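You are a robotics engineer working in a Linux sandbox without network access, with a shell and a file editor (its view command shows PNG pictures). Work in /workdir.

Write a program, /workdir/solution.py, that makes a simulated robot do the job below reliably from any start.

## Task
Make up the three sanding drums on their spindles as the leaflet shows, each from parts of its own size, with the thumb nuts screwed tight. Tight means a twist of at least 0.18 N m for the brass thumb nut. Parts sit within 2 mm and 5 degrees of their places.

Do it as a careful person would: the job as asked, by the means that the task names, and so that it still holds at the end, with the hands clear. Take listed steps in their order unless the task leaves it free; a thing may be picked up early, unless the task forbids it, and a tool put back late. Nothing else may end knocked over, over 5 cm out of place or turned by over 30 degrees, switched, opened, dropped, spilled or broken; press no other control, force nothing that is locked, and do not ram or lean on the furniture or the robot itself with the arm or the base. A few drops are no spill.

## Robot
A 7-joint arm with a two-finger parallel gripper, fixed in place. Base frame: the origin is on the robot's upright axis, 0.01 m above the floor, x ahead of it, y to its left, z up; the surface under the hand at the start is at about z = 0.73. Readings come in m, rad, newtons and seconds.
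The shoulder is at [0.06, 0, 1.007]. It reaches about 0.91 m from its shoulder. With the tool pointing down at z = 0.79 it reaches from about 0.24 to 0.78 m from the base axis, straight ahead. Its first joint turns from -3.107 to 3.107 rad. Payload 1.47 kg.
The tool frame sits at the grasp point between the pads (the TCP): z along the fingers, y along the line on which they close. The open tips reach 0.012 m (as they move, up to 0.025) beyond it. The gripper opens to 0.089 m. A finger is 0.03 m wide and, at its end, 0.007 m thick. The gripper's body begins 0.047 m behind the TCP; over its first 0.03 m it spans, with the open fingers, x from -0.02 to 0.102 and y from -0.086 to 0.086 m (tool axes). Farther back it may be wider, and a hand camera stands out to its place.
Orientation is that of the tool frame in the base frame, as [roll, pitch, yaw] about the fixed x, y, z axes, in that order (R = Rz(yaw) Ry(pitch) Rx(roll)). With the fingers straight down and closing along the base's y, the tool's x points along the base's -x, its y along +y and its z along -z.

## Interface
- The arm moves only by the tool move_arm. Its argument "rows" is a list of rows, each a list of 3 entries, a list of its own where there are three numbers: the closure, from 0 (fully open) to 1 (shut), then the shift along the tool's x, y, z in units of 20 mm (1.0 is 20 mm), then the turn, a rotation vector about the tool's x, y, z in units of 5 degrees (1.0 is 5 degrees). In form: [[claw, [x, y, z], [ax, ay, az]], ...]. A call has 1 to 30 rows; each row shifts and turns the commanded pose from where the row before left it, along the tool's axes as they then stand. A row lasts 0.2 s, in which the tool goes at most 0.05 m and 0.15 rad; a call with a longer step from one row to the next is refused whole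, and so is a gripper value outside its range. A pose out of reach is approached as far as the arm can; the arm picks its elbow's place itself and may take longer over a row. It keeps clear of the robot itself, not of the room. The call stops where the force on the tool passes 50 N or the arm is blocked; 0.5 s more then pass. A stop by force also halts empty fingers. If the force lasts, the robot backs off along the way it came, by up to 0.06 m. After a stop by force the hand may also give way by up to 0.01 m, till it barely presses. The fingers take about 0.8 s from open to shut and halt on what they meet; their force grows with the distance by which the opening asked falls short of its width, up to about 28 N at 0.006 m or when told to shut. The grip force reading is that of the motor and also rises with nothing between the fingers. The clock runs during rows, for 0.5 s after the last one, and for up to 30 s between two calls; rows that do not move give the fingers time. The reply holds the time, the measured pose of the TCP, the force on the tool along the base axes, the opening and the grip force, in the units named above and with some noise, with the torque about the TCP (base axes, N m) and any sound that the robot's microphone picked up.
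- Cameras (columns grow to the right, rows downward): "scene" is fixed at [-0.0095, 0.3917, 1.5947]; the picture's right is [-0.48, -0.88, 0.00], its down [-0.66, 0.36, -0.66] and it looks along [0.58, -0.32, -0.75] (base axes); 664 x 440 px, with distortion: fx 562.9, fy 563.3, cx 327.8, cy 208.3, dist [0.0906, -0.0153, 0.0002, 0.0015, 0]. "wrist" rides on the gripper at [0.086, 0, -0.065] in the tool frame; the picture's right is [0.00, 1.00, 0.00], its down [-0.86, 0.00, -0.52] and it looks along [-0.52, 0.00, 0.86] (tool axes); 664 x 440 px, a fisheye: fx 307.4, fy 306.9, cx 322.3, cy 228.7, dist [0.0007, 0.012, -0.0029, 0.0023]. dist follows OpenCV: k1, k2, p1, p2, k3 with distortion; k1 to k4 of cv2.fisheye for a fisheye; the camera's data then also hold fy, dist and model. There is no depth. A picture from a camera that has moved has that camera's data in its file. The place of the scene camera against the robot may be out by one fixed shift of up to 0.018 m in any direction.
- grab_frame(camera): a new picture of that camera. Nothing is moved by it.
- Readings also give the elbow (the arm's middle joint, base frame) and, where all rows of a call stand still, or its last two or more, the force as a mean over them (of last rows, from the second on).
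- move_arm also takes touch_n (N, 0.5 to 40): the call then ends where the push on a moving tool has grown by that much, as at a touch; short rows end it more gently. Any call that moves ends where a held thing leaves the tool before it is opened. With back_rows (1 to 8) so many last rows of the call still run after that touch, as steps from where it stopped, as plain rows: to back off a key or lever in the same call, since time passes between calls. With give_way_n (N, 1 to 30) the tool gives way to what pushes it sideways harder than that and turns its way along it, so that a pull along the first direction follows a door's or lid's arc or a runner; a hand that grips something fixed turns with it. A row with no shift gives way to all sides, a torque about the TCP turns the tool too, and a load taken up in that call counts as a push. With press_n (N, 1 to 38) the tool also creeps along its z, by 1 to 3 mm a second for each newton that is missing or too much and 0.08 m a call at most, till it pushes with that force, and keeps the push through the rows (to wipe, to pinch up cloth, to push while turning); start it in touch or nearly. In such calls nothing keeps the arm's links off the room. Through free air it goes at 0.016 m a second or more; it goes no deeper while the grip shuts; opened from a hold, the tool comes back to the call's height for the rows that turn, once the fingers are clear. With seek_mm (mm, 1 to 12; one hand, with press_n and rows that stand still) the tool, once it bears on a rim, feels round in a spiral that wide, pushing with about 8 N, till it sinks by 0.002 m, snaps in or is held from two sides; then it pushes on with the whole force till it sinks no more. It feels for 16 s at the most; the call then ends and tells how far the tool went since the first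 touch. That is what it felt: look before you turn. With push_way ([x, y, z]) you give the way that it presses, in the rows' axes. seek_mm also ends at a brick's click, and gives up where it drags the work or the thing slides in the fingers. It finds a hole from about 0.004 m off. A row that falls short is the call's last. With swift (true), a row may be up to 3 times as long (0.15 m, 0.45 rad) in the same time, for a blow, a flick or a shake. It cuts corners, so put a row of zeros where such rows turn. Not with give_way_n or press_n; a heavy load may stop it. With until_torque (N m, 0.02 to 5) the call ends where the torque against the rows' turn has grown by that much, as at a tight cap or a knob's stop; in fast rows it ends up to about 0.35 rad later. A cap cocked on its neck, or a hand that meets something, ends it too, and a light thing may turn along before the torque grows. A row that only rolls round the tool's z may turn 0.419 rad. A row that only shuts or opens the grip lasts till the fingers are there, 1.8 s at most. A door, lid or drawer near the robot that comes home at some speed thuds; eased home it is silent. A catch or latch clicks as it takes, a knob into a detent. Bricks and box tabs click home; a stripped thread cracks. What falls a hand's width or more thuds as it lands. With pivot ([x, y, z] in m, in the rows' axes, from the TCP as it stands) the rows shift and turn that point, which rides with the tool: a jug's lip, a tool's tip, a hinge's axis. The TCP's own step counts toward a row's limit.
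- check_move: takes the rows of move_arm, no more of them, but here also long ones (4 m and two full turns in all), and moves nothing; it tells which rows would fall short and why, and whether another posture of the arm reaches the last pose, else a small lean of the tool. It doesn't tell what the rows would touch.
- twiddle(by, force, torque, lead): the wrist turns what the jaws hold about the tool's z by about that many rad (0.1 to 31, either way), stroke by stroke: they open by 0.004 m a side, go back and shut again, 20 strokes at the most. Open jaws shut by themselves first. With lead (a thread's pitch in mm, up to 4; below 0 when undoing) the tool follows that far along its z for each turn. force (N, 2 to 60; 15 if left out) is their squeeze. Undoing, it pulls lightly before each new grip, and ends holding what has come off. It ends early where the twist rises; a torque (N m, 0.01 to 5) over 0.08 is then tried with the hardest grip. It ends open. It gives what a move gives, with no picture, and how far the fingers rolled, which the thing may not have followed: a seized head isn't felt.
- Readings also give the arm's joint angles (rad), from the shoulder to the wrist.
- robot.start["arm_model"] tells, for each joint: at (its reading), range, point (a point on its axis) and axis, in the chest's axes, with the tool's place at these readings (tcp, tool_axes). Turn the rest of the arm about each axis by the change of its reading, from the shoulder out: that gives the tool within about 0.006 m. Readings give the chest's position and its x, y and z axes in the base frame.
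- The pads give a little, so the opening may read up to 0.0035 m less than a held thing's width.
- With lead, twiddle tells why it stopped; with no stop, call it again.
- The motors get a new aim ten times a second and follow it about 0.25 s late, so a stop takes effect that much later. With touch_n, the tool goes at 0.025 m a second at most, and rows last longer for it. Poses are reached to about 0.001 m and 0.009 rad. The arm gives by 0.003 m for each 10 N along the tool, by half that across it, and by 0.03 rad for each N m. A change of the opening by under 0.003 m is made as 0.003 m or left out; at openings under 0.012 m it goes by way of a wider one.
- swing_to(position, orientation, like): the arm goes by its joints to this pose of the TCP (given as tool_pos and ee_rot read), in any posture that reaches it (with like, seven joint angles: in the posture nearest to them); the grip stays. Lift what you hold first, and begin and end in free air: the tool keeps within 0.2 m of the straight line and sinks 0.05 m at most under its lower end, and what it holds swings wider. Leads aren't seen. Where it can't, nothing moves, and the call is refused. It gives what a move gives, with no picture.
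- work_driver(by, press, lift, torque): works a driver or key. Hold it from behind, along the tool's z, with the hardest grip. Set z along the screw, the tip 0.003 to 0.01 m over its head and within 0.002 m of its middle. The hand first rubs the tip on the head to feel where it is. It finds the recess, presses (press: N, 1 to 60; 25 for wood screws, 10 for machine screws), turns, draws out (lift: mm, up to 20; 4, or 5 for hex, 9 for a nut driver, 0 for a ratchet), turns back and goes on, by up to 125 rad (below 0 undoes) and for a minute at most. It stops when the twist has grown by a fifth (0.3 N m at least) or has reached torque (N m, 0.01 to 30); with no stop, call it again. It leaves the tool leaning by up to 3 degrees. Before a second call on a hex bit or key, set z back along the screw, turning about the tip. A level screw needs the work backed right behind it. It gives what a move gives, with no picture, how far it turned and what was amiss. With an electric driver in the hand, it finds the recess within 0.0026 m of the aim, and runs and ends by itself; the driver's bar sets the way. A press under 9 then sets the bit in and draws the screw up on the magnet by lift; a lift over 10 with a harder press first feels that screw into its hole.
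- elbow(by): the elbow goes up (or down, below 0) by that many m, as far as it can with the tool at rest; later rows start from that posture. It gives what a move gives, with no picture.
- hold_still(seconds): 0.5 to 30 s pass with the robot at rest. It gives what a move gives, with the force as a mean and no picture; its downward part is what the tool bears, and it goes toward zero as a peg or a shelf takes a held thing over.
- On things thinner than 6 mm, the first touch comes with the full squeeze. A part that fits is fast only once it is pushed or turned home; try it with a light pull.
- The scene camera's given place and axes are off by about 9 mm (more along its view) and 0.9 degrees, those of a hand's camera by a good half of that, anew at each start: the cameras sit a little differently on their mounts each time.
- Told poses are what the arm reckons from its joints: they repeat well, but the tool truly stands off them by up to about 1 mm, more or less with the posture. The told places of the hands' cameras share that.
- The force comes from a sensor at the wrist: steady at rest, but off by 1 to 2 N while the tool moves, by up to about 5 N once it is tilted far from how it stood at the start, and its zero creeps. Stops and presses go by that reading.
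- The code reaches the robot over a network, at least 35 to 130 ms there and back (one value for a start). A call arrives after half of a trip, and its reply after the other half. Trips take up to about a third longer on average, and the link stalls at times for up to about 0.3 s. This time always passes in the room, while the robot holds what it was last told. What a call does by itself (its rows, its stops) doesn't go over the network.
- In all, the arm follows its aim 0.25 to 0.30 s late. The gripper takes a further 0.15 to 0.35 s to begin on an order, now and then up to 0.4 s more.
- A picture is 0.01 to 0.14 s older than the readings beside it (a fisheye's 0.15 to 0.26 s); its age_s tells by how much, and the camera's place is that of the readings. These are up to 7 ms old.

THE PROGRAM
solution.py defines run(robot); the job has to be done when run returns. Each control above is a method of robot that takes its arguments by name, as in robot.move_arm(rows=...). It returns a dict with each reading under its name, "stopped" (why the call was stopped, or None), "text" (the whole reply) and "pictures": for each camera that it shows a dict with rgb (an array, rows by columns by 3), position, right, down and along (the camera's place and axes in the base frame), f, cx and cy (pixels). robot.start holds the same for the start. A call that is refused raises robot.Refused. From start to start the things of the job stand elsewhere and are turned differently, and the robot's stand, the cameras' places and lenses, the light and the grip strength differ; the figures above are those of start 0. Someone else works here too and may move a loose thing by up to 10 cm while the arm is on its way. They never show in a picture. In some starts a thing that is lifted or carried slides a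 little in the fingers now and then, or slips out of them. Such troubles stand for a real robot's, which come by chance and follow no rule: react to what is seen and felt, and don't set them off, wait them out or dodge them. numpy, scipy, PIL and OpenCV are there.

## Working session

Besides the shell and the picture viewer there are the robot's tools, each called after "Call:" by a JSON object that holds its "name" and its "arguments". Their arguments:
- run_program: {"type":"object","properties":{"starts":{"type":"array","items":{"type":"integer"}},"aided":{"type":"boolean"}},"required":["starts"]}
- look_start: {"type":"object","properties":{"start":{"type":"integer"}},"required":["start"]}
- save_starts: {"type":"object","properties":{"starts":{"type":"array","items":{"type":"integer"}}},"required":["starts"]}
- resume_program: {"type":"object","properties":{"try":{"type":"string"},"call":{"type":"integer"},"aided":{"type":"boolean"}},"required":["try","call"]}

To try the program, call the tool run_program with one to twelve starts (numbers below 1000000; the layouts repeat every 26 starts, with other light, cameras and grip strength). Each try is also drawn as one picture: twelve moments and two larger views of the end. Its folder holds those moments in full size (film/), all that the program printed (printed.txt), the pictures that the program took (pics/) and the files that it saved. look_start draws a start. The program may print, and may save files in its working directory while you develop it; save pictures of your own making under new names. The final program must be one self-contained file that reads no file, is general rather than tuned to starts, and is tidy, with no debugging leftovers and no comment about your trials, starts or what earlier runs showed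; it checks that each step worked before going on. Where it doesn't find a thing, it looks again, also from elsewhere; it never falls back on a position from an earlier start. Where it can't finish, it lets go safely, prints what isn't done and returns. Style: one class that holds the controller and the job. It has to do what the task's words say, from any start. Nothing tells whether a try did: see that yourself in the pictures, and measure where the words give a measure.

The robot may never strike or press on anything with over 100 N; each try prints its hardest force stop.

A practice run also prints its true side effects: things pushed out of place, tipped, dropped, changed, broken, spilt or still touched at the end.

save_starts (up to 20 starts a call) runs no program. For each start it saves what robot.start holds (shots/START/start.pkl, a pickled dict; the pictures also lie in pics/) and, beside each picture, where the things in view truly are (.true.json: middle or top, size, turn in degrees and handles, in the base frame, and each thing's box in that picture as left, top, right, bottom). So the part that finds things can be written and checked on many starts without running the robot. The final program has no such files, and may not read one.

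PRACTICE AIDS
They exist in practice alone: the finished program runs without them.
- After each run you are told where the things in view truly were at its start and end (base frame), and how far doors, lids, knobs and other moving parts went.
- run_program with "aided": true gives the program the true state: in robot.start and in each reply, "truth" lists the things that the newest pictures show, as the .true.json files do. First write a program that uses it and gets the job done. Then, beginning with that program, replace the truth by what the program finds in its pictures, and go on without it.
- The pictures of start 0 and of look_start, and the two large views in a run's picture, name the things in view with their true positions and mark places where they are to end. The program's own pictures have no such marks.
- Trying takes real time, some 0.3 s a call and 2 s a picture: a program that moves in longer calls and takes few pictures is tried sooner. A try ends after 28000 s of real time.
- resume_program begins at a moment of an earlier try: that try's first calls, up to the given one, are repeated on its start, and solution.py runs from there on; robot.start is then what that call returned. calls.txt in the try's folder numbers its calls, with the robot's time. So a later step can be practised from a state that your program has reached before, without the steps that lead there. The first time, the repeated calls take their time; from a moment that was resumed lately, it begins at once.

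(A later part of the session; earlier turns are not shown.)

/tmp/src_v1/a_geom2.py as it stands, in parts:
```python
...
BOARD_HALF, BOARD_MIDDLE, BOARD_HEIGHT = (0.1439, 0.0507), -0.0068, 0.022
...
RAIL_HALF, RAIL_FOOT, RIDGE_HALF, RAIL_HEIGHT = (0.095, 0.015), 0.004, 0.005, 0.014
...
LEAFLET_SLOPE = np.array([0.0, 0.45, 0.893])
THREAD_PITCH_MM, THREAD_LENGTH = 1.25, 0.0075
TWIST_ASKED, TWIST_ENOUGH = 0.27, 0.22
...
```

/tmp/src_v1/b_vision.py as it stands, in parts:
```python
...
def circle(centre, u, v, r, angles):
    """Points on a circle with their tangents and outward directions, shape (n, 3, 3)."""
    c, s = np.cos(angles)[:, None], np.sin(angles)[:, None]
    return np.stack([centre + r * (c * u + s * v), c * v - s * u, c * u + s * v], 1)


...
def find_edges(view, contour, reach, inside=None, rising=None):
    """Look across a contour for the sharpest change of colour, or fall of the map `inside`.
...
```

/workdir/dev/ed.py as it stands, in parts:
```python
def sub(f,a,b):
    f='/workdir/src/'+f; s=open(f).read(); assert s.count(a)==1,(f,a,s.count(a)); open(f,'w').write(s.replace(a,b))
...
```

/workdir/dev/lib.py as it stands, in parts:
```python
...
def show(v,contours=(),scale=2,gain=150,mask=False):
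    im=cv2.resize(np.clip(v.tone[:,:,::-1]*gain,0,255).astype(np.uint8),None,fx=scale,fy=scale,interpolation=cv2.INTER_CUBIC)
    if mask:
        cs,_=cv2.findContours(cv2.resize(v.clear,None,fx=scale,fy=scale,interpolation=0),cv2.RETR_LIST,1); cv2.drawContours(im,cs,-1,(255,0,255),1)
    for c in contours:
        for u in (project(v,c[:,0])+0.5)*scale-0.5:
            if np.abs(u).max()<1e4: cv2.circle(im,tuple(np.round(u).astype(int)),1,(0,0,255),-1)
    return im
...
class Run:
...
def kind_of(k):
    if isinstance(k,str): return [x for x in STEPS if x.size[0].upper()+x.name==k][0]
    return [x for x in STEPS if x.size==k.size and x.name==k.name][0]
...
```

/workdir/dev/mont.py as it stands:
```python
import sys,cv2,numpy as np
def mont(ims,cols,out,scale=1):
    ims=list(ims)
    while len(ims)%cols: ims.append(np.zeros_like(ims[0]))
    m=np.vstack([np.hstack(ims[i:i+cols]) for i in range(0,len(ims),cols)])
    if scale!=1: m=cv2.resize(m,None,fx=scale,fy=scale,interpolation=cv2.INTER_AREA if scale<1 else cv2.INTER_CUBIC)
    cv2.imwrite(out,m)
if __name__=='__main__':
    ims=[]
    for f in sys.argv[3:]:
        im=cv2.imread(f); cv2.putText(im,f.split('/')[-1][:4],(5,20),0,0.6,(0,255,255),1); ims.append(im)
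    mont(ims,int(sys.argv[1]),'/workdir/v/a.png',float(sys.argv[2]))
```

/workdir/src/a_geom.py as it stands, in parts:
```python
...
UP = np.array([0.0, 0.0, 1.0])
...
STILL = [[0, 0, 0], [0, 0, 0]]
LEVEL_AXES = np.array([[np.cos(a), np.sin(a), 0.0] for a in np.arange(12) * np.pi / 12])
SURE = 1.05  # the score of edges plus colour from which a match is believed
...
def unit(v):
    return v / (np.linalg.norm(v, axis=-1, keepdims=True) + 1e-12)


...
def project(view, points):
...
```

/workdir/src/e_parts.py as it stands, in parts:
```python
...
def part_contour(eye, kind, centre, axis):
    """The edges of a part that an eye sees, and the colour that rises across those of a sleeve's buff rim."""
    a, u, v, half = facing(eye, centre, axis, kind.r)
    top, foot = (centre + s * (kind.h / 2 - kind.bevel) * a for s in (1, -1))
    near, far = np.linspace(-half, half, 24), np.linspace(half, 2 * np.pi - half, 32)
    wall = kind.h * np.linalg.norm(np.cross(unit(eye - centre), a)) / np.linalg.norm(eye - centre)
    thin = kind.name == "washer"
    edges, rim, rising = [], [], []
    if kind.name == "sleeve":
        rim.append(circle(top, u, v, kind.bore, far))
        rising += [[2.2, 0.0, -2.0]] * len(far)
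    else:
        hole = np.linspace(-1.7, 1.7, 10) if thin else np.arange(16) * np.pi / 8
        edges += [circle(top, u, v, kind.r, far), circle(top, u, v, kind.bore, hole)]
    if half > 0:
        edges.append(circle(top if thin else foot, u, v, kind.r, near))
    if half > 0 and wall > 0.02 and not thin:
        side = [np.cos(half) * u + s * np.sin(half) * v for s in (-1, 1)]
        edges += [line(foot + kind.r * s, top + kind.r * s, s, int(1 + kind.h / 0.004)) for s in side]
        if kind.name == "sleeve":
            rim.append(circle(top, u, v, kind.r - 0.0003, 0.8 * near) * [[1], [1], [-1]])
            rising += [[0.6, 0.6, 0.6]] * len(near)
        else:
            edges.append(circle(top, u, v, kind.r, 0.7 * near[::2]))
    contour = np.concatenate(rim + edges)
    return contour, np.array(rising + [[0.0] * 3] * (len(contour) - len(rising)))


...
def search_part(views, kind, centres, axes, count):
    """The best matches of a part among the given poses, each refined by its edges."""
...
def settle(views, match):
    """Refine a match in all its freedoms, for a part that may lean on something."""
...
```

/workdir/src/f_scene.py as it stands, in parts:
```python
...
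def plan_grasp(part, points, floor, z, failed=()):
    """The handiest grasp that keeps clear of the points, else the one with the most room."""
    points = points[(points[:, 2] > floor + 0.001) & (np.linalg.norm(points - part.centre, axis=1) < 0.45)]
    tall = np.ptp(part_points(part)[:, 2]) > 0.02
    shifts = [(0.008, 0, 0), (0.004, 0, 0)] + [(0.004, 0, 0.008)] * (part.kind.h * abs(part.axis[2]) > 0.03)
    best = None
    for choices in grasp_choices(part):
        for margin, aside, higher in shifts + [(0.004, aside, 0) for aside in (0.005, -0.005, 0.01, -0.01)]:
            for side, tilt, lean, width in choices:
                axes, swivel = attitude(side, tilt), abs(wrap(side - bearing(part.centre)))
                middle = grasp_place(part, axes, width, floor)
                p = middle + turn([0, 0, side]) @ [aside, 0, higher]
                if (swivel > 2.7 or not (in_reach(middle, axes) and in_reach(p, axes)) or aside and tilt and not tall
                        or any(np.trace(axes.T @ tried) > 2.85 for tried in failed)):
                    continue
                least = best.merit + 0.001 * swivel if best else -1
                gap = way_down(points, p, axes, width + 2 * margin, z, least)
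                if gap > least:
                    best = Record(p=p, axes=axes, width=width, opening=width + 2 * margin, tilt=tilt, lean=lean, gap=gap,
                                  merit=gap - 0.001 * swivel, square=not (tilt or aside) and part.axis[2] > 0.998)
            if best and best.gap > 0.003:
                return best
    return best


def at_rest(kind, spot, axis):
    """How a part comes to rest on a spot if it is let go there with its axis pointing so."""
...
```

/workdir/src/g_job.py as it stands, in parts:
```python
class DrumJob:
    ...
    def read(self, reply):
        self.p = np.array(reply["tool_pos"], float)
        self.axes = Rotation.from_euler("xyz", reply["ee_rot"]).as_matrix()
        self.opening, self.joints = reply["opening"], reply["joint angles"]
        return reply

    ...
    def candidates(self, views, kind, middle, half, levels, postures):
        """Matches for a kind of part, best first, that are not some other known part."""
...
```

```bash
cd /workdir && cat src/g_job.py
```

```text
class DrumJob:
    """The controller of the arm and the job that it does."""

    def __init__(self, robot):
        self.robot = robot
        self.claw = 0.0
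        self.mount = np.zeros(6)
        self.lens = self.board = self.table = self.cruise = self.fixtures = self.clutter = None
        self.loose, self.fitted, self.rechecked = [], [], []
        self.held = None
        self.read(robot.start)

    # Moving

    def read(self, reply):
        self.p = np.array(reply["tool_pos"], float)
        self.axes = Rotation.from_euler("xyz", reply["ee_rot"]).as_matrix()
        self.opening, self.joints = reply["opening"], reply["joint angles"]
        return reply

    def follow(self, poses, **options):
        """Move through the poses; tells whether the arm got to the last one without a stop."""
        rows, p, axes = [], self.p, self.axes
        for next_p, next_axes in poses:
            swivel = Rotation.from_matrix(axes.T @ next_axes).as_rotvec(degrees=True)
            rows.append([self.claw, (axes.T @ (next_p - p) / 0.02).tolist(), (swivel / 5).tolist()])
            p, axes = next_p, next_axes
        rows += [[self.claw] + STILL] * 2
        for k in range(0, len(rows), 30):
            if self.read(self.robot.move_arm(rows=rows[k:k + 30], **options))["stopped"]:
                return False
        return True

    def slide(self, p, axes=None, step=0.02, **options):
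        """Move in a straight line."""
        swivel = np.zeros(3) if axes is None else Rotation.from_matrix(axes @ self.axes.T).as_rotvec()
        n = max(round(np.linalg.norm(p - self.p) / step), int(np.linalg.norm(swivel) / 0.12) + 1)
        return self.follow([(self.p + (p - self.p) * t, turn(swivel * t) @ self.axes)
                            for t in np.arange(1, n + 1) / n], **options)

    def lower(self, p, axes, stages=(0.004, 0.0)):
        """Go down in stages that each mend the last one's error; ends at a touch."""
        return all(self.slide(p + rest * UP, axes, step=0.005, touch_n=5) for rest in stages)

    def rise(self):
        if self.p[2] > self.cruise - 0.005:
            return True
        top = above(self.p, self.axes, self.cruise)
        return self.slide(self.p + min(0.012, top[2] - self.p[2]) * UP, step=0.006) and self.slide(top)

    def travel(self, p, axes, lane=1.0):
        """Swing over to a pose, no farther out than `lane` on the way."""
        stops = [(self.p, self.axes)]
        if abs(bearing(p) - bearing(self.p)) > 0.02 or np.trace(axes.T @ self.axes) < 2.99:
            stops += [(polar(bearing(q), lane, q[2]), a) for q, a in (stops[0], (p, axes)) if radius(q) > lane]
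        stops.append((p, axes))
        return self.follow([pose for leg in zip(stops, stops[1:]) for pose in arc(*leg)])

    def go_over(self, p, axes, behind=0.09):
        """Rise and go to the cruising height over a pose, keeping in front of the leaflet."""
        if not self.rise():
            return False
        if abs(self.joints[2]) > 0.5 and not self.held:
            self.read(self.robot.elbow(by=0.2))
        return self.travel(above(p, axes, self.cruise), axes, radius(self.board) + behind)

    def grip(self, opening):
        self.claw = float(np.clip(1 - opening / FULL_OPENING, 0, 1))
        self.read(self.robot.move_arm(rows=[[self.claw] + STILL] * 2))

    def release(self):
        self.grip(self.held.width + 0.012)
        self.held = None

    # Looking

    def look(self):
        self.read(self.robot.hold_still(seconds=0.5))
        picture = self.robot.grab_frame(camera="wrist")["pictures"]["wrist"]
        view = make_view(picture, self.p, self.axes, self.opening, self.mount, 20)
        if self.lens:
            self.correct(view)
        return view

    def correct(self, view):
        """Give a picture the calibrated camera pose and the tool pose that goes with it."""
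        view.tool_axes = view.told_axes @ self.lens.axes.T
        view.tool_p = view.told_p - view.tool_axes @ self.lens.p
        aim_view(view, self.mount)
        mask_hand(view, 1)

    def look_from(self, angle, r, z=1.05):
        lane = 1.0 if self.board is None or self.p[2] > 1.0 else radius(self.board) + 0.14
        self.travel(polar(angle, r, z), attitude(angle, 0.35), lane)
        return self.look()

    def find_board(self):
        angle = bearing(self.p)
        self.read(self.robot.swing_to(
            position=polar(angle, 0.45, 1.12).tolist(),
            orientation=Rotation.from_matrix(attitude(angle, 0.35)).as_euler("xyz").tolist(),
            like=[float(angle), -0.3, 0.0, 2.0, 0.0, 1.0, 0.0]))
        for angle in (-0.15, -0.85, 0.55, -1.5, 1.2):
            score, pose = spot_board(self.look_from(angle, 0.5, 1.12), 0.762)
            if score > 0.55 and radius(pose) < 0.72:
                view = self.look_from(bearing(pose), radius(pose))
                score, pose = spot_board(view, 0.762)
                if score > 0.65:
                    return view, pose
        raise RuntimeError("the board with the spindles was not found")

    def survey(self, middle):
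        return [self.look_from(middle + angle, r) for angle, r in (
            (-0.25, 0.42), (-0.75, 0.42), (-0.62, 0.66), (-0.32, 0.66), (0.0, 0.64),
            (0.32, 0.66), (0.62, 0.66), (0.75, 0.42), (0.25, 0.42))]

    def look_around(self, place):
        """Four pictures from close by."""
        far = np.clip(radius(place) + 0.02, 0.44, min(0.70, radius(self.board) + 0.13))
        return [self.look_from(bearing(place) + aside / far, far - back, self.table + 0.2)
                for aside, back in ((-0.08, 0.14), (-0.08, 0.0), (0.08, 0.0), (0.08, 0.14))]

    def map_bench(self):
        """Find the board, calibrate the hand's camera on it, and find all that stands around it."""
        view, pose = self.find_board()
        views = [view] + self.survey(bearing(pose))
        for side in (-2.6, -1.6, -0.8, 0.0, 0.8, 1.6, 2.6):
            self.travel(pose[:3] + 0.135 * UP, attitude(bearing(pose) + side))
            views.append(self.look())
        self.board, self.mount, agreement = calibrate(views, pose)
        if agreement < 0.4:
            return False
        self.lens = Record(
            p=np.mean([(v.told_p - v.tool_p) @ v.tool_axes for v in views], 0),
            axes=Rotation.from_matrix([v.tool_axes.T @ v.told_axes for v in views]).mean().as_matrix())
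        for view in views:
            self.correct(view)
        self.table = self.board[2] - BOARD_HEIGHT
        self.cruise = self.table + 0.16
        rail, leaflet = (find(views, np.append(self.on_board(0, y, -BOARD_HEIGHT), self.board[3]))[0]
                         for find, y in ((find_rail, 0.10), (find_leaflet, 0.19)))
        self.fixtures = [board_points(self.board), rail_points(rail), leaflet_points(leaflet)]
        for kind in STEPS:
            matches = self.candidates(views, kind, self.board[:3], 0.56, [RAIL_HEIGHT * (kind.name == "washer")], [UP])
            self.loose.append(matches[0] if matches else Record(kind=kind, centre=self.board[:3], axis=UP, score=0))
        for part in self.loose:
            if part.score < SURE:
                self.search(part)
        self.clutter = clutter_points(views, self.board, self.fixtures + [part_points(part) for part in self.loose])
        return True

    def on_board(self, x, y, z):
        origin, axes = board_frame(self.board)
        return origin + axes @ [x, y, z]

    def from_board(self, p):
        origin, axes = board_frame(self.board)
        return (p - origin) @ axes

    def floor_at(self, p):
        x, y, _ = self.from_board(p)
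        return self.table + BOARD_HEIGHT * (abs(x) < BOARD_HALF[0] and abs(y - BOARD_MIDDLE) < BOARD_HALF[1])

    def seat_of(self, kind):
        return self.on_board(kind.spindle, 0, kind.seat + kind.collar + kind.h / 2)

    def known_besides(self, *kinds):
        return [part for part in self.loose + self.fitted
                if part.score >= SURE and not any(part.kind is kind for kind in kinds)]

    def obstacles(self, part, *ignored):
        parts = self.known_besides(part.kind, *[other.kind for other in ignored])
        clutter = self.clutter if self.held else self.clutter[apart(self.clutter, part_points(part))]
        return np.concatenate(self.fixtures + [clutter] + [part_points(other) for other in parts])

    def candidates(self, views, kind, middle, half, levels, postures):
        """Matches for a kind of part, best first, that are not some other known part."""
        grid = plane_grid(np.append(middle[:2], self.table), half, 0.004).reshape(-1, 3)
        grid = grid[np.abs(self.from_board(grid)[:, 1]) < 0.38]
        matches = []
        for rest in (at_rest(kind, grid + level * UP, axis) for level in levels for axis in postures):
            matches += search_part(views, kind, rest.centre, rest.axis[None] if rest.axis[2] else LEVEL_AXES, 5)
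        alike = [other for other in self.known_besides(kind) if other.kind.stuff == kind.stuff]
        return sorted((m for m in matches if all(np.linalg.norm(m.centre - o.centre) > o.kind.r for o in alike)),
                      key=lambda m: -m.score)

    def search(self, part):
        """Look for a part that is not where it was thought to be: close by, then all over the bench."""
        kind, places, part.score = part.kind, [part.centre], 0
        levels = [0.0, RAIL_HEIGHT, BOARD_HEIGHT]
        postures = [UP] + [LEVEL_AXES[0]] * (kind.h > 0.005) + [-UP] * bool(kind.collar)
        self.rise()
        self.grip(FULL_OPENING)
        for sweep in (None, 0.0, 0.12):
            if sweep is not None:
                views = self.survey(bearing(self.board) + sweep)
                places = [m.centre for m in self.candidates(views, kind, self.board[:3], 0.6, levels, postures)[:3]]
            for place in places:
                views = self.look_around(place)
                matches = [settle(views, m) for m in self.candidates(views, kind, place, 0.2, levels, postures)[:4]]
                best = max(matches + [part], key=lambda m: m.score)
                if best.score >= SURE:
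                    vars(part).update(vars(best))
                    return True
            levels = [0.0, 0.006, RAIL_HEIGHT, *np.arange(BOARD_HEIGHT, 0.1, 0.009)]
        return False

    def missing_near(self, view, part):
        """The loose parts around this one that the picture should show and does not."""
        missing = []
        for other in self.loose:
            if other is not part and other.score >= SURE and np.linalg.norm(other.centre - part.centre) < 0.2:
                (colour,), (weight,) = colour_score(view, other.kind, other.centre[None], other.axis[None])
                if weight > 0.9 and colour < 0.08 and other.kind.name != "washer":
                    missing.append(other)
        return missing

    # Taking and setting down

    def holding(self):
        return -0.0036 < self.opening - self.held.width < 0.002

    def pick(self, part, grasp):
        """From over a part, go down and take it up; tells whether it came along."""
        planned = part.centre
        gap = grasp.p[2] + lowest_tip(grasp.axes, grasp.opening)[2] - part_points(part)[:, 2].max()
        if not (self.lower(grasp.p, grasp.axes, [0.013 - gap]) and confirm(self.look(), part)):
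            return False
        target = grasp.p + part.centre - planned
        self.lower(target, grasp.axes, (0.007, 0.0035, 0.0))
        if np.linalg.norm(self.p - target) > 0.0025 + part.kind.h / 10:
            return False
        self.grip(grasp.width - (0.005 if part.kind.name == "sleeve" else 0.008))
        view = self.look()
        self.held = Record(part=part, width=grasp.width, axis=part.axis @ view.tool_axes,
                           centre=(part.centre - view.tool_p) @ view.tool_axes * [1, 0, 1])
        if self.holding() and self.rise() and self.holding():
            return True
        self.release()
        return False

    def free_spot(self, tilt, away_from):
        """A hand pose that lays the held part on bare table, where it can be taken in a better way."""
        kind, points = self.held.part.kind, self.obstacles(self.held.part)
        spots = block_points(self.board, spread(-0.39, 0.39, 0.015), spread(-0.21, 0.09, 0.015), [-BOARD_HEIGHT])
        room = level_gap(spots, points) - max(kind.r, kind.h / 2)
        merit = np.minimum(room, 0.045) - 0.05 * np.abs(np.linalg.norm((spots - self.p)[:, :2], axis=1) - away_from)
        for spot in spots[[k for k in np.argsort(-merit) if room[k] > 0.015 and 0.36 < radius(spots[k]) < 0.68]]:
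            for swivel in (0.0, 0.5, -0.5, 1.0, -1.0, 1.5, -1.5):
                axes = attitude(bearing(spot) + swivel, tilt)
                rest = at_rest(kind, spot, axes @ self.held.axis)
                p = rest.centre - axes @ self.held.centre
                p[2] = max(p[2], self.table - lowest_tip(axes, self.opening)[2])
                if in_reach(p, axes) and stretch(p, axes) > 0.3 and way_down(
                        points, p, axes, self.opening + 0.014, self.cruise, 0.01) > 0.01:
                    again = plan_grasp(rest, points, self.table, self.cruise)
                    if again and again.gap > 0.006 and (again.square or again.lean):
                        return p, axes
        raise RuntimeError("there is no free place to set a part down")

    def set_down(self, tilt, away_from=0.0):
        part = self.held.part
        p, axes = self.free_spot(tilt, away_from)
        if self.go_over(p, axes) and self.lower(p, axes, [0.01]):
            self.slide(p - 0.012 * UP, axes, step=0.0022, touch_n=3)
        spot = np.append((self.p + self.axes @ self.held.centre)[:2], self.table)
        vars(part).update(vars(at_rest(part.kind, spot, self.axes @ self.held.axis)), score=SURE * self.holding())
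        self.release()

    def fetch(self, part, failed, clearing=False):
        """Tells whether the part is now held square in the upright hand; else it is a step nearer to that."""
        if part.score < SURE and not self.search(part):
            raise RuntimeError(f"the {part.kind.size} {part.kind.name} was not found")

        def plan(*ignored):
            return plan_grasp(part, self.obstacles(part, *ignored), self.floor_at(part.centre), self.cruise,
                              [axes for place, axes in failed if np.linalg.norm(place - part.centre) < 0.005])

        grasp = plan()
        if not clearing and (not grasp or grasp.gap < 0.001):
            for other in sorted(self.loose, key=lambda o: np.linalg.norm(o.centre - part.centre))[1:4]:
                freed = plan(other)
                if freed and freed.gap > 0.002:
                    return self.fetch(other, failed, clearing=True)
        if not grasp:
            raise RuntimeError(f"the hand cannot get at the {part.kind.size} {part.kind.name}")
        planned = part.centre
        self.go_over(grasp.p, grasp.axes)
        self.grip(grasp.opening)
        view = self.look()
        for other in self.missing_near(view, part):
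            if not any(other is checked for checked in self.rechecked):
                self.rechecked.append(other)
                self.search(other)
                return False
        there = confirm(view, part)
        grasp.p = grasp.p + part.centre - planned
        if not (there and self.pick(part, grasp)):
            failed.append((planned, grasp.axes))
            part.score = 0
        elif clearing or not grasp.square:
            self.set_down(grasp.tilt + grasp.lean, 0.25 * clearing)
        return self.held is not None

    # Fitting

    def push_down(self, target, axes):
        """Lower the held part to the target; where it bears on a rim, feel for the hole."""
        firm = 5 if self.held.part.kind.name == "sleeve" else 8
        for force, seek in ((4, 0), (firm, 0), (firm, 0), (firm, 4)):
            if seek:
                self.read(self.robot.move_arm(rows=[[self.claw] + STILL] * 10, press_n=firm, seek_mm=seek))
                target = np.append(self.p[:2], target[2])
            self.slide(target, axes, step=0.0022, touch_n=force)
            if not self.holding() or self.p[2] < target[2] + 0.007:
                return True
        return False

    def thread_on(self, kind):
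        """Carry the held part to its spindle and lower it there; tells whether it is ready to be let go."""
        axes, held = self.work_attitude(), self.held
        tip = self.on_board(kind.spindle, 0, SPINDLE_HEIGHT + kind.collar + kind.h / 2)
        x, y, _ = self.from_board(self.p)
        lane = 0.09 if y > 0.04 and abs(x) < 0.2 else -0.11
        if not (self.go_over(tip - axes @ held.centre, axes, lane)
                and self.lower(tip - axes @ held.centre, axes, (0.014, 0.010))):
            return False
        held.centre, held.axis = pose_in_hand(self.look(), kind, held.centre, held.axis)
        if abs(held.axis[0]) > 0.09:
            return False
        entry = tip - axes @ held.centre
        target = entry + (kind.seat + THREAD_LENGTH * (kind.name == "nut") - SPINDLE_HEIGHT - 0.003) * UP
        target[2] = max(target[2], self.board[2] + 0.0015 + max(SPINDLE_HEIGHT - PALM_DEPTH,
                                                                kind.seat + tip_reach(self.opening)))
        self.lower(entry, axes, (0.006, 0.003))
        return self.holding() and self.push_down(target, axes)

    def work_attitude(self):
        """At the spindles the hand stands aslant to their row, clear of the neighbours."""
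        return attitude(self.board[3] + 0.75 * np.pi)

    def twirl(self, kind, by, torque):
        """Turn the nut on a spindle, open the hand and unwind the wrist; tells why the turning stopped."""
        place = self.on_board(kind.spindle, 0, kind.seat + 0.007 + tip_reach(2 * kind.r))
        self.lower(place, attitude(np.arctan2(self.axes[1, 0], self.axes[0, 0])), (0.007, 0.0035, 0.0))
        reply = self.read(self.robot.twiddle(by=by, force=30, torque=torque, lead=np.sign(by) * THREAD_PITCH_MM))
        self.grip(2 * kind.r + 0.014)
        self.follow([(self.p, self.axes @ turn([0, 0, (-1.0 - self.joints[6]) * k / 28])) for k in range(1, 29)])
        return reply["stopped"] or ""

    def tighten(self, kind):
        """Run the nut down until the wrist has twice felt the twist; asks for less where the grip keeps slipping."""
        proofs = 0
        for call in range(14):
            torque = max(TWIST_ASKED - 0.015 * max(call - 3, 0), TWIST_ENOUGH)
            why = self.twirl(kind, 19 if call < 3 and not proofs else 6, torque)
            felt = re.search(r"about ([\d.]+) N m", why)
            proofs += bool("torque asked for" in why or felt and float(felt[1]) >= TWIST_ENOUGH)
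            if proofs == 2:
                break
        return proofs > 0

    def seated(self, kind):
        """Whether a picture from over the spindle, from one side or another, shows the part at its place."""
        seat = self.seat_of(kind)
        for swivel in (0.0, -np.pi / 2):
            self.go_over(seat, turn([0, 0, swivel]) @ self.work_attitude())
            part = Record(kind=kind, centre=seat, axis=UP)
            if confirm(self.look(), part) and np.linalg.norm(part.centre - seat) < 0.0022:
                return True
        return False

    def fit(self, part):
        """Bring one part to its place, starting over from wherever a failed attempt leaves it."""
        kind, failed, self.rechecked = part.kind, [], []
        for _ in range(20):
            if not self.fetch(part, failed):
                continue
            on = self.thread_on(kind)
            if not on and self.holding():
                self.set_down(0.0)
                continue
            self.release()
            part.centre, part.score = self.p, 0
            tight = kind.name != "nut" or on and self.tighten(kind)
            if self.seated(kind) and tight:
                self.loose = [other for other in self.loose if other is not part]
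                self.fitted.append(Record(kind=kind, centre=self.seat_of(kind), axis=UP, score=SURE))
                return
        raise RuntimeError(f"the {kind.size} {kind.name} could not be fitted")

    def stand_clear(self):
        """Put down whatever is still held, and draw the hand back from the work."""
        if self.held:
            self.slide(np.append(self.p[:2], self.table), step=0.004, touch_n=3)
            self.release()
        if self.cruise:
            self.rise()
            self.travel(polar(bearing(self.p), 0.42, 1.05), attitude(bearing(self.p)), radius(self.board))

    def run(self):
        try:
            if not (self.map_bench() or self.map_bench()):
                raise RuntimeError("the board could not be measured")
            for part in list(self.loose):
                self.fit(part)
        except (RuntimeError, self.robot.Refused) as trouble:
            left = ", ".join(f"{kind.size} {kind.name}" for kind in STEPS[len(self.fitted):])
            print(f"Stopped: {trouble}. Not done: {left}.")
        self.stand_clear()


def run(robot):
    DrumJob(robot).run()
```

```bash
cd /workdir && cat dev/spy.py dev/exp3.py dev/lib.py dev/ed.py
```

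```text
# ---- development only ----
import pickle, time, sys
np.set_printoptions(precision=4,suppress=True,linewidth=220)
LOG=[]; EVENTS=[]
def _nm(k): return k.size[0].upper()+k.name
def _mm(v): return np.round(np.asarray(v)*1000,1)
def note(*a):
    s=' '.join(str(x) for x in a); EVENTS.append(s); print('!!',s)
def true_of(truth,kind,near):
    T=[t for t in truth or [] if (kind.name if kind.name!='drum' else 'rubber') in t['name'] and (kind.name=='nut' or kind.size in t['name'])]
    if not T: return None
    t=dict(min(T,key=lambda t:np.linalg.norm(t['centre']-near))); t['centre']=t['centre']+UP*kind.collar/2*np.cos(np.radians(t['tilt'])); return t
class Tap:
    def __init__(s,r): s.r=r; s.n=0; s.truth=None; s.start=r.start; s.Refused=r.Refused; s.tw=0
    def __getattr__(s,name):
        f=getattr(s.r,name)
        def g(**k):
            s.n+=1; o=f(**k)
            if name=='grab_frame': s.truth=o.get('truth')
            elif name!='check_move': s.last=o
            if name=='twiddle': s.tw+=1; print('   twiddle',s.n,k['torque'],o['fingers rolled'],o['strokes'],o['stopped'],o['joint angles'])
            elif o.get('stopped'):
                touch='changed by as much' in o['stopped']
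                print('   stop',s.n,name,'touch' if touch else o['stopped'],o['tool_pos'],o['force'],o['opening'])
                if not touch: EVENTS.append(f"{s.n} {o['stopped'][15:50]}")
            for l in o['text'].split('\n'):
                if l.startswith(('sound','heard','seek','felt')): note(s.n,l)
            return o
        return g
_plan=plan_grasp; _cal=calibrate; _confirm=confirm; _pih=pose_in_hand
def calibrate(v,p):
    o=_cal(v,p); print('calibrate',o)
    if o[2]<0.65: note('calibration',o[2])
    return o
def plan_grasp(part,*a):
    t=time.process_time(); g=_plan(part,*a)
    if sys._getframe(1).f_code.co_name!='plan': return g
    if g: print(' plan',_nm(part.kind),part.centre,part.axis,'r %.3f side %.0f tilt %.0f lean %.0f gap %.1f width %.0f margin %.0f square %s stretch %.3f cpu %.1f'%(radius(part.centre),np.degrees(wrap(np.arctan2(g.axes[0,1],-g.axes[1,1])-bearing(part.centre))),np.degrees(g.tilt),np.degrees(g.lean),g.gap*1000,g.width*1000,(g.opening-g.width)*500,g.square,stretch(g.p,g.axes),time.process_time()-t))
    if not g or g.gap<0.003: note('tight',_nm(part.kind),g and round(g.gap*1000,1))
    return g
def confirm(view,part):
    c0,a0=part.centre.copy(),part.axis.copy(); who=sys._getframe(1).f_code.co_name
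    ok=_confirm(view,part)
    c,ax,e=fit_part([view],part.kind,part.centre,part.axis,np.array([0.003,0.003,0,0,0,0.1]),reaches=(3,2,2)); col=colour_score(view,part.kind,c[None],ax[None])
    t=true_of(view.truth,part.kind,c); view.asks.append((who,part.kind,c0,a0,ok))
    print('  confirm',who,_nm(part.kind),'view',view.index,'call',view.call,ok,'edges %.2f colour %.2f'%(e,col[0][0]),'shift',_mm(c-c0)[:2],'err',t and _mm(c-t['centre']))
    if not ok: note('unconfirmed',who,_nm(part.kind),'v',view.index,'e %.2f c %.2f'%(e,col[0][0]),t and round(np.linalg.norm(c-t['centre'])*1000))
    return ok
def pose_in_hand(view,kind,c,a):
    c1,a1=_pih(view,kind,c,a)
    if np.linalg.norm(c1-c)>0.0008 or abs(a1[0]-a[0])>0.01: note('slide seen',_nm(kind),_mm(c1-c),'%.0f deg'%np.degrees(a1[0]),'v',view.index)
    return c1,a1
class Spy(DrumJob):
    def look(s):
        v=DrumJob.look(s); v.index=len(LOG); v.call=s.robot.n; v.truth=s.robot.truth; v.tag=sys._getframe(1).f_code.co_name; v.asks=[]
        v.held=None
        if s.held:
            h=s.held; v.held=(h.part.kind,h.centre.copy(),h.axis.copy()); c=v.tool_p+v.tool_axes@h.centre; t=true_of(v.truth,h.part.kind,c)
            if t:
                d=(t['centre']-c)@v.tool_axes; print('  in hand: true-believed',_mm(d),t['tilt'],'view',v.index)
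                if np.linalg.norm(d)>0.002 or 1<t['tilt']<179: note('slipped',_nm(h.part.kind),_mm(d),t['tilt'],'v',v.index)
        d={k:x for k,x in vars(v).items() if k not in('tone','light','maps','clear','rgb')}; d['png']=cv2.imencode('.png',v.rgb)[1]
        d['state']=pickle.dumps((s.loose,s.fitted))
        LOG.append(d); return v
    def map_bench(s):
        o=DrumJob.map_bench(s)
        for m in s.loose:
            print(_nm(m.kind),m.centre,'%.2f %.2f'%(getattr(m,'edges',0),m.score))
            if m.score<1.25: note('weak',_nm(m.kind),round(m.score,2))
        s.first=[Record(**vars(m)) for m in s.loose]; return o
    def travel(s,p,axes,*a):
        o=DrumJob.travel(s,p,axes,*a); ang=np.degrees(Rotation.from_matrix(axes.T@s.axes).magnitude())
        if o and (np.linalg.norm(s.p-p)>0.005 or ang>2): note('off target',s.robot.n,_mm(s.p-p),round(ang,1),s.joints)
        return o
    def search(s,part,*a):
        c0=part.centre.copy(); n=len(LOG); call=s.robot.n; t0=time.process_time()
        o=DrumJob.search(s,part,*a); t=true_of(sum([d['truth'] or [] for d in LOG[-4:]],[]),part.kind,part.centre)
        note('search',_nm(part.kind),o,'call',call,'v',n,'+',len(LOG)-n,'moved',round(np.linalg.norm((part.centre-c0)[:2])*1000),'at',np.round(_mm(s.from_board(part.centre))),'tilt %.0f score %.2f'%(np.degrees(np.arccos(np.clip(part.axis[2],-1,1))),part.score),'err',t and (round(float(np.linalg.norm(part.centre-t['centre']))*1000,1),t['tilt']),'cpu %.0f'%(time.process_time()-t0)); return o
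    def thread_on(s,kind):
        o=DrumJob.thread_on(s,kind); print('  thread_on',_nm(kind),o,'call',s.robot.n,_mm(s.p+s.axes@s.held.centre-s.seat_of(kind)),s.robot.last['gripper_force'])
        if not o: note('not threaded',_nm(kind),s.robot.n)
        return o
    def pick(s,part,g):
        o=DrumJob.pick(s,part,g); print('  pick',_nm(part.kind),o,'call',s.robot.n,s.joints,s.opening)
        if not o: note('pick failed',_nm(part.kind),s.robot.n)
        return o
    def set_down(s,tilt,*a):
        t0=time.process_time(); part=s.held.part; DrumJob.set_down(s,tilt,*a); print('  set down',_nm(part.kind),'call',s.robot.n,np.degrees(tilt).round(),s.from_board(part.centre),part.axis,s.joints,'cpu %.1f'%(time.process_time()-t0))
JOB=Spy
def run(robot):
    j=JOB(Tap(robot))
    try: j.run()
    finally:
        pickle.dump(({k:v for k,v in vars(j).items() if k!='robot'},LOG),open('log.pkl','wb'))
        print(' '*2000); print('\n'.join(EVENTS)[-1000:]); print('fitted',len(j.fitted),'twiddles',j.robot.tw,'cpu %.0f'%time.process_time())

class Flip(Spy):
    def run(s):
        s.map_bench()
        nut=s.loose[12]; nut.axis=-UP      # pretend that it is upside down
        for k in range(2):
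            s.fetch(nut,[]); s.rise(); s.grip(FULL_OPENING); s.look_around(nut.centre); note('nut',len(LOG),nut.centre,nut.axis,true_of(s.robot.truth,nut.kind,nut.centre))
        s.stand_clear()
JOB=Flip
import sys,pickle,glob,json,os
sys.path.insert(0,'/workdir/dev')
from mont import mont
for f in sorted(glob.glob('/workdir/src/*.py')): exec(compile(open(f).read(),f,'exec'))
np.set_printoptions(precision=4,suppress=True,linewidth=200)
def load_log(path,mount=np.zeros(6),margin=25):
    L=pickle.load(open(path,'rb')); V=[]
    for t,o,r in L:
        v=make_view(o['pictures']['wrist'],np.array(r['tool_pos']),Rotation.from_euler('xyz',r['ee_rot']).as_matrix(),r['opening'],mount,margin); v.tag=t; v.truth=o.get('truth',[]); V.append(v)
    return V
def truth_of(st):
    T={}
    for c in ('scene','wrist'):
        for t in json.load(open(f'/workdir/shots/{st%26}/pics/000_{c}.true.json'))['things']: T[(t['name'],tuple(t['centre']))]=t
    return list(T.values())
def show(v,contours=(),scale=2,gain=150,mask=False):
    im=cv2.resize(np.clip(v.tone[:,:,::-1]*gain,0,255).astype(np.uint8),None,fx=scale,fy=scale,interpolation=cv2.INTER_CUBIC)
    if mask:
        cs,_=cv2.findContours(cv2.resize(v.clear,None,fx=scale,fy=scale,interpolation=0),cv2.RETR_LIST,1); cv2.drawContours(im,cs,-1,(255,0,255),1)
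    for c in contours:
        for u in (project(v,c[:,0])+0.5)*scale-0.5:
            if np.abs(u).max()<1e4: cv2.circle(im,tuple(np.round(u).astype(int)),1,(0,0,255),-1)
    return im
def revive(d):
    v=Record(**d); b=v.rgb.astype(np.float32)/table_colour(v.rgb)
    v.tone=cv2.GaussianBlur(b,(0,0),0.7); v.light=cv2.GaussianBlur(b**2.2,(0,0),0.7); v.maps={}; mask_hand(v,1); return v
class Run:
    def __init__(s,name):
        s.name=name; st,s.log=pickle.load(open(glob.glob(f'/workdir/runs/{name}/log.pkl')[0],'rb')); s.job=DrumJob.__new__(DrumJob); vars(s.job).update(st)
    def __getitem__(s,i):
        if isinstance(i,slice): return [s[k] for k in range(len(s.log))[i]]
        d=dict(s.log[i]); d['rgb']=cv2.imdecode(d.pop('png'),1); return revive(d)
def kind_of(k):
    if isinstance(k,str): return [x for x in STEPS if x.size[0].upper()+x.name==k][0]
    return [x for x in STEPS if x.size==k.size and x.name==k.name][0]
def nm(k): return k.size[0].upper()+k.name
def crop(v,k,c,a=UP,size=400,half=None,gain=170,mask=True,more=()):
    sc=3; im=show(v,[part_contour(v.p,k,c,a)[0]]+list(more),sc,gain,mask); u=(project(v,c)+0.5)*sc
    s=int(sc*307*(half or max(k.r,k.h/2)*2)/np.linalg.norm(v.p-c))
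    return cv2.resize(cv2.getRectSubPix(im,(2*s,2*s),tuple(map(float,u))),(size,size),interpolation=cv2.INTER_AREA)
def sub(f,a,b):
    f='/workdir/src/'+f; s=open(f).read(); assert s.count(a)==1,(f,a,s.count(a)); open(f,'w').write(s.replace(a,b))
def between(f,a,b,new):
    f='/workdir/src/'+f; s=open(f).read(); assert s.count(a)==1,(f,a,s.count(a)); i=s.index(a); j=s.index(b,i+1) if b else len(s); open(f,'w').write(s[:i]+new+s[j:])
```

```bash
cd /workdir && python3 - <<'E'
import sys; sys.path.insert(0,'dev')
from ed import *
sub('f_scene.py',"* (part.kind.h * abs(part.axis[2]) > 0.03)","* bool(part.kind.h * abs(part.axis[2]) > 0.03)")
E
grep -n "\] \* (" src/*.py; cat src/*.py dev/spy.py dev/exp3.py > solution.py; which pyflakes flake8 pylint; python3 -c "import pyflakes" 
```

```text
src/a_geom.py:65:    return q[..., :2] * (bent / r)[..., None] * view.focal + view.centre
src/c_board.py:73:    sigma = np.concatenate([[0.05, 0.05, 0.02, 0.2], [0.005] * 3, [0.01] * 3, [0.0002] * (3 * len(views))])
src/c_board.py:81:                facing = (contour[:, 2] * ((view.p - origin) @ axes - contour[:, 0])).sum(1) > 0
src/e_parts.py:85:    return contour, np.array(rising + [[0.0] * 3] * (len(contour) - len(rising)))
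src/f_scene.py:181:        ways = [(heading, slant), (heading + np.pi, -slant)] + [(heading + np.pi, np.pi - slant)] * (not kind.collar)
src/g_job.py:193:        postures = [UP] + [LEVEL_AXES[0]] * (kind.h > 0.005) + [-UP] * bool(kind.collar)which: no pyflakes in (/usr/local/sbin:/usr/local/bin:/usr/sbin:/usr/bin:/sbin:/bin)
which: no flake8 in (/usr/local/sbin:/usr/local/bin:/usr/sbin:/usr/bin:/sbin:/bin)
which: no pylint in (/usr/local/sbin:/usr/local/bin:/usr/sbin:/usr/bin:/sbin:/bin)
Traceback (most recent call last):
  File "<string>", line 1, in <module>
    import pyflakes
ModuleNotFoundError: No module named 'pyflakes'
```

Call:
{"name": "run_program", "arguments": {"starts": [10], "aided": true}}

```text
start 10: the program ran to its end; ended at 221 s after 127 calls; force stops 0; side effects: none; picture: runs/015_start10/film.png
truly, at the start (base frame, m): small flange middle [0.735, -0.002, 0.74], turned -161.0 degrees; small rubber drum middle [0.614, 0.186, 0.759], turned -62.0 degrees; small sanding sleeve middle [0.694, -0.159, 0.758], turned 129.0 degrees; small washer middle [0.7, -0.006, 0.751], turned -83.0 degrees; medium flange middle [0.548, 0.247, 0.74], turned 102.0 degrees; medium rubber drum middle [0.376, 0.172, 0.759], turned 90.0 degrees; medium sanding sleeve middle [0.874, -0.268, 0.758], turned -14.0 degrees; medium washer middle [0.708, -0.071, 0.751], turned -83.0 degrees; large flange middle [0.635, 0.357, 0.74], turned -74.0 degrees; large rubber drum middle [0.775, 0.283, 0.759], turned 148.0 degrees; large sanding sleeve middle [0.702, -0.252, 0.758], turned 112.0 degrees; large washer middle [0.692, 0.063, 0.751], turned -83.0 degrees; brass thumb nut middle [0.422, -0.111, 0.743], turned -3.0 degrees; brass thumb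 nut middle [0.481, -0.064, 0.743], turned 73.0 degrees; brass thumb nut middle [0.486, -0.154, 0.743], turned 135.0 degrees; steel spacer middle [0.475, 0.421, 0.743], turned -83.0 degrees
truly, at the end (base frame, m): small flange middle [0.735, -0.002, 0.74], turned -161.0 degrees; small rubber drum middle [0.614, 0.186, 0.759], turned -62.0 degrees; small sanding sleeve middle [0.694, -0.159, 0.758], turned 129.0 degrees; small washer middle [0.7, -0.006, 0.751], turned -83.0 degrees; medium flange middle [0.548, 0.247, 0.74], turned 102.0 degrees; medium rubber drum middle [0.376, 0.172, 0.759], turned 90.0 degrees; medium sanding sleeve middle [0.874, -0.268, 0.758], turned -14.0 degrees; medium washer middle [0.708, -0.071, 0.751], turned -83.0 degrees; large flange middle [0.635, 0.357, 0.74], turned -74.0 degrees; large rubber drum middle [0.775, 0.283, 0.759], turned 148.0 degrees; large sanding sleeve middle [0.702, -0.252, 0.758], turned 112.0 degrees; large washer middle [0.692, 0.063, 0.751], turned -83.0 degrees; brass thumb nut middle [0.422, -0.111, 0.743], turned -3.0 degrees; brass thumb nut middle [0.485, -0.077, 0.743], turned -48.0 degrees; brass thumb nut middle [0.486, -0.154, 0.743], turned 135.0 degrees
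, 'foot_top_z': [0.736, 0.751]}
                                                                                                                                                                                                                                                                                                                                                                                                                                                                                                                                                                                                                                                                                                                                                                                                                                                                                                                                                                                                                                                                                                                                                                                                                                                                                                                                                                                                                                                                                                                                                                                                                                                                                                                                                                                                                                                                                                                                                                                                                                                                                
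weak Msleeve 1.23
nut 25 [ 0.4877 -0.0784  0.7489] [ 0.3854 -0.9227  0.    ] {'name': 'brass thumb nut', 'centre': array([ 0.489, -0.08 ,  0.749]), 'size': [0.026, 0.026, 0.015], 'yaw': 23.0, 'tilt': 90, 'foot_top_z': [0.732, 0.765]}
nut 32 [ 0.4865 -0.0776  0.7461] [0. 0. 1.] {'name': 'brass thumb nut', 'centre': array([ 0.485 , -0.077 ,  0.7407]), 'size': [0.026, 0.026, 0.015], 'yaw': -48.0, 'tilt': 180, 'foot_top_z': [0.736, 0.751]}
fitted 0 twiddles 0 cpu 10
```

```bash
cd /workdir && cat > /tmp/t.py <<'E'
exec(open('dev/lib.py').read())
R=Run('015*'); k=kind_of('Snut')
ims=[]
for i in list(range(21,25))+list(range(28,32)):
    v=R[i]
    c,a=(np.array([0.489,-0.08,0.749]),np.array([0.3854,-0.9227,0])) if i<25 else (np.array([0.485,-0.077,0.741]),-UP)
    u=(project(v,c)+0.5)*4
    im=show(v,[],4,170)
    ims.append(cv2.resize(cv2.getRectSubPix(im,(260,260),tuple(map(float,u))),(400,400)))
cv2.imwrite('/tmp/a.png',np.vstack([np.hstack(ims[:4]),np.hstack(ims[4:])]))
E
python3 /tmp/t.py
```

```text
(no output)
```

View /tmp/a.png

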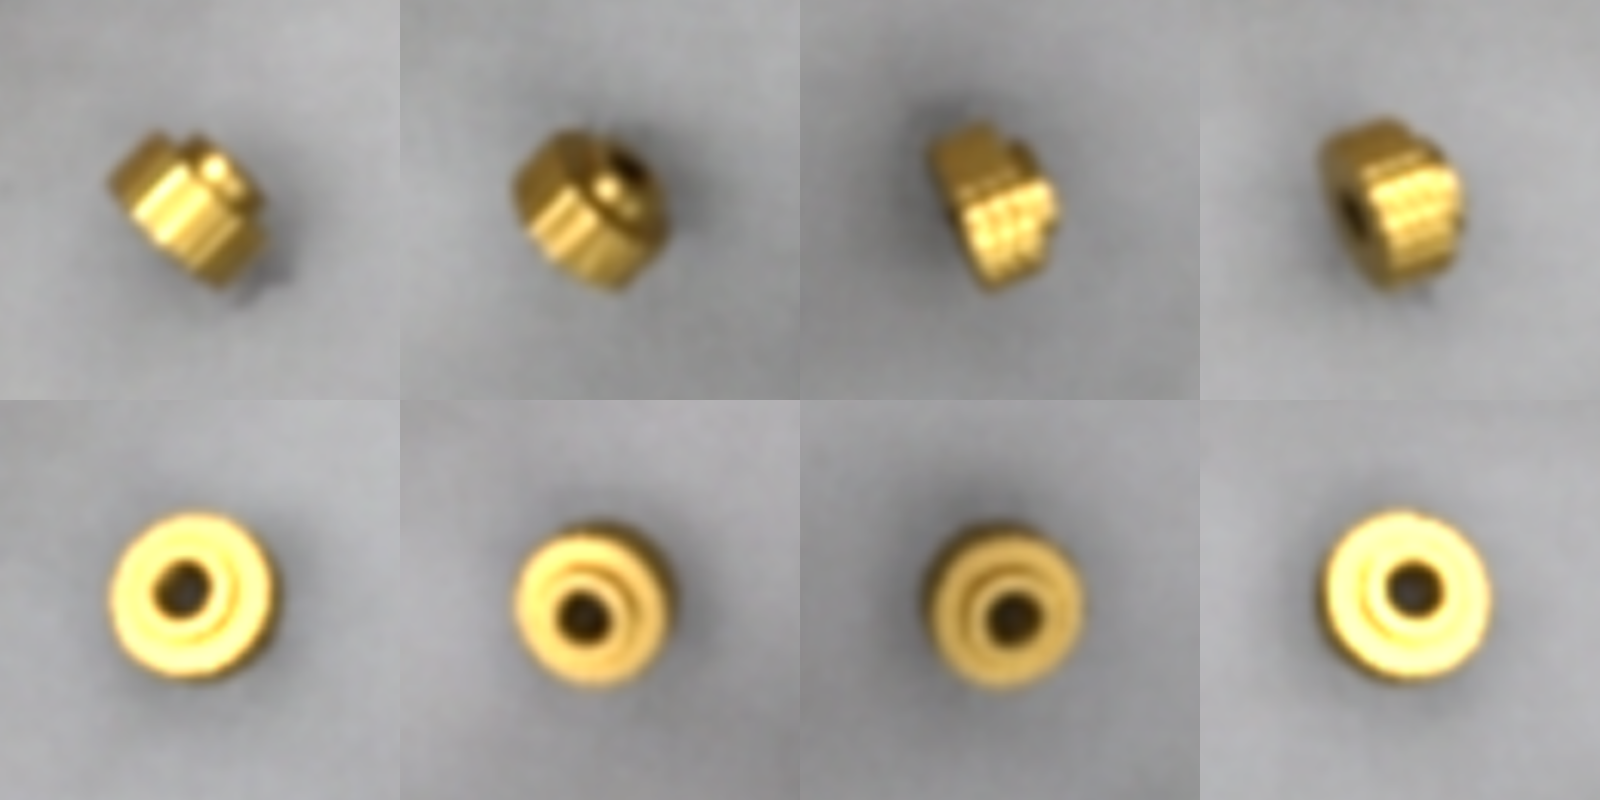

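```bash
cd /workdir && python3 - <<'E'
import sys; sys.path.insert(0,'dev')
from ed import *
sub('e_parts.py',"""        edges += [circle(top, u, v, kind.r, far), circle(top, u, v, kind.bore, hole)]
""","""        mouth = top + kind.collar * a * (a @ axis < 0)
        edges += [circle(top, u, v, kind.r, far), circle(mouth, u, v, kind.bore, hole)]
    if kind.collar and abs(unit(eye - centre) @ axis) < 0.5:
        end = centre - (kind.h / 2 + kind.collar) * axis
        edges.append(circle(end, u, v, COLLAR_RADIUS, (far if a @ axis < 0 else near)[4:-4]))
""")
sub('a_geom2.py',"THREAD_PITCH_MM, THREAD_LENGTH = 1.25, 0.0075","THREAD_PITCH_MM, THREAD_LENGTH, COLLAR_RADIUS = 1.25, 0.0075, 0.007")
sub('g_job.py',"""        for rest in (at_rest(kind, grid + level * UP, axis) for level in levels for axis in postures):
            matches += search_part(views, kind, rest.centre, rest.axis[None] if rest.axis[2] else LEVEL_AXES, 5)
""","""        for axes in postures:
            for level in levels:
                matches += search_part(views, kind, at_rest(kind, grid + level * UP, axes[0]).centre, axes, 5)
""")
sub('g_job.py',"""        postures = [UP] + [LEVEL_AXES[0]] * (kind.h > 0.005) + [-UP] * bool(kind.collar)
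""","""        postures = [STANDING] + [LYING] * (kind.h > 0.005) + [-STANDING, -LYING] * (kind.collar > 0)
""")
sub('g_job.py',"""            matches = self.candidates(views, kind, self.board[:3], 0.56, [RAIL_HEIGHT * (kind.name == "washer")], [UP])
""","""            level = RAIL_HEIGHT * (kind.name == "washer")
            matches = self.candidates(views, kind, self.board[:3], 0.56, [level], [STANDING])
""")
sub('a_geom.py',"LEVEL_AXES = np.array(","STANDING, LYING = UP[None], np.array(")
E
cat > /tmp/t.py <<'E'
exec(open('dev/lib.py').read())
R=Run('015*'); j=R.job; k=j.loose[12].kind
for rng,place in ((slice(21,25),[0.489,-0.08,0.749]),(slice(28,32),[0.485,-0.077,0.741]),(slice(28,32),[0.422,-0.111,0.741])):
    V=R[rng]
    if place[0]<0.45: j.loose=[]
    ms=j.candidates(V,k,np.array(place),0.03,[0,RAIL_HEIGHT,BOARD_HEIGHT],[STANDING,LYING,-STANDING,-LYING])
    for m in ms[:5]:
        s=settle(V,m); print(m.centre,m.axis,'%.2f %.2f'%(m.edges,m.score),'->',s.centre,s.axis,'%.2f %.2f'%(s.edges,s.score))
    print()
E
python3 /tmp/t.py
```

```text
[ 0.4879 -0.0779  0.7489] [-0.3866  0.9223  0.    ] 0.60 1.38 -> [ 0.4879 -0.0779  0.7489] [-0.3866  0.9223  0.    ] 0.60 1.38
[ 0.4879 -0.078   0.7489] [ 0.3704 -0.9289 -0.    ] 0.50 1.28 -> [ 0.4879 -0.078   0.7489] [ 0.3704 -0.9289 -0.    ] 0.50 1.28
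[ 0.4886 -0.0767  0.7414] [ 0.  0. -1.] 0.32 0.89 -> [ 0.4886 -0.0767  0.7414] [ 0.  0. -1.] 0.32 0.89
[ 0.4877 -0.076   0.7461] [0. 0. 1.] 0.36 0.89 -> [ 0.4875 -0.0765  0.748 ] [0.154  0.2376 0.9591] 0.45 0.92
[ 0.488  -0.0783  0.7629] [-0.4053  0.9142 -0.    ] 0.19 0.69 -> [ 0.4883 -0.0775  0.7655] [-0.3688  0.9235 -0.1052] 0.28 0.55

[ 0.4847 -0.0771  0.7414] [-0. -0. -1.] 0.71 1.62 -> [ 0.4847 -0.0771  0.7414] [-0. -0. -1.] 0.71 1.62
[ 0.4848 -0.077   0.7461] [-0.  0.  1.] 0.68 1.60 -> [ 0.4848 -0.077   0.7461] [-0.  0.  1.] 0.68 1.60
[ 0.4861 -0.078   0.7489] [ 0.2573  0.9663 -0.    ] 0.30 0.92 -> [ 0.4861 -0.078   0.7489] [ 0.2573  0.9663 -0.    ] 0.30 0.92
[ 0.4849 -0.0772  0.7554] [-0.  0. -1.] 0.36 0.91 -> [ 0.4847 -0.0769  0.7424] [-0.0129  0.0164 -0.9998] 0.68 1.52
[ 0.4862 -0.0776  0.7489] [-0.3088 -0.9511 -0.    ] 0.29 0.90 -> [ 0.485  -0.0765  0.7452] [-0.3081 -0.951  -0.028 ] 0.41 1.02

[ 0.4215 -0.11    0.7461] [-0. -0.  1.] 0.78 1.70 -> [ 0.4215 -0.11    0.7461] [-0. -0.  1.] 0.78 1.70
[ 0.4214 -0.1102  0.7414] [-0.  0. -1.] 0.55 1.42 -> [ 0.4216 -0.1099  0.7447] [-0.0002  0.0396 -0.9992] 0.68 1.51
[ 0.4212 -0.1104  0.7554] [ 0.  0. -1.] 0.52 1.28 -> [ 0.4212 -0.1104  0.7554] [ 0.  0. -1.] 0.52 1.28
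[ 0.4217 -0.1101  0.7601] [-0. -0.  1.] 0.33 0.98 -> [ 0.4215 -0.1105  0.7509] [0.1236 0.0184 0.9922] 0.54 1.32
[ 0.4224 -0.1093  0.7489] [-0.0161 -0.9999 -0.    ] 0.28 0.90 -> [ 0.4214 -0.1096  0.7534] [-0.0444 -0.9941 -0.099 ] 0.46 0.92
```

```bash
cd /workdir && cat > /tmp/t.py <<'E'
exec(open('dev/lib.py').read())
R=Run('015*'); j=R.job; k=j.loose[12].kind
V=R[28:32]
for c,a in (([0.4847,-0.0771,0.7414],-UP),([0.4848,-0.077,0.7461],UP),([0.4215,-0.11,0.7461],UP),([0.4214,-0.1102,0.7414],-UP)):
    c=np.array(c)
    for v in V:
        con,_=part_contour(v.p,k,c,a); uv,n,seen,good=find_edges(v,con,2)
        r=((uv-project(v,con[:,0]))*n).sum(1)
        s=''.join(('.' if abs(x)<0.4 else ('+' if x<0.8 else 'P') if x>0 else ('-' if x>-0.8 else 'M')) if g else ' ' for x,g in zip(r,good))
        print(s[:32],'|',s[32:48],'|',s[48:])
    print()
E
python3 /tmp/t.py
```

```text
MM-----------M-..--.----------MM | ................ | MMM                  MMM
-M-.---.....-........-----MMMMMM | ................ | MM        --..        MM
MM---.........-.........-----MMM | ................ | MM                     M
-MMM------------.-..---------M-- | ............+... | -MMM                 MMM

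MMMMMMMMMMMMMMMMMM  MMMMMMMMMMMM | ................ | MMMMMMMMMMM M  MMMMMMMMM
--MMMMMMMMMM  MM    MMMMMMMMMMMM | ................ | MMMMMM             MMMM-
M-MMMMMMMMMMM   MMMMMMMMMMMMMMMM | ................ | MMMMM               MMMM
-M-MMMMMMMMM MMMMMMMMMMMMMMMMMM- | ................ | -MMMMMMMM MMMMMMMMMMMMMM

.---------M-MMMMMMMMMMMM-MMMMM-- | +++...........+. | --M-MMMMMMMMMMMMMMM-MM--
M--M.M-----M-...............-... | .............+.. | MM     +++P++...       M
M-MM-                            |                  |       ..............    
---M--M---------------M-MMM-MMMM | ..++..+.++...... | MM                    MM

M----.....................------ | ......+......... | MMMMMMMMMMMMMMMMMMMMMM--
M-...+.PPPPPPPPPPPPPPPPPPPP....- | .+.............. |   -MMMMMMMMMMMMMMMMMM   
M--...+                          |                  |     MMMMMMMMMMMMMMMMMM- 
M---....PPPPPPPPPPPPPP++....--MM | ..+............. | M      MMMMMMMMMM      M
```

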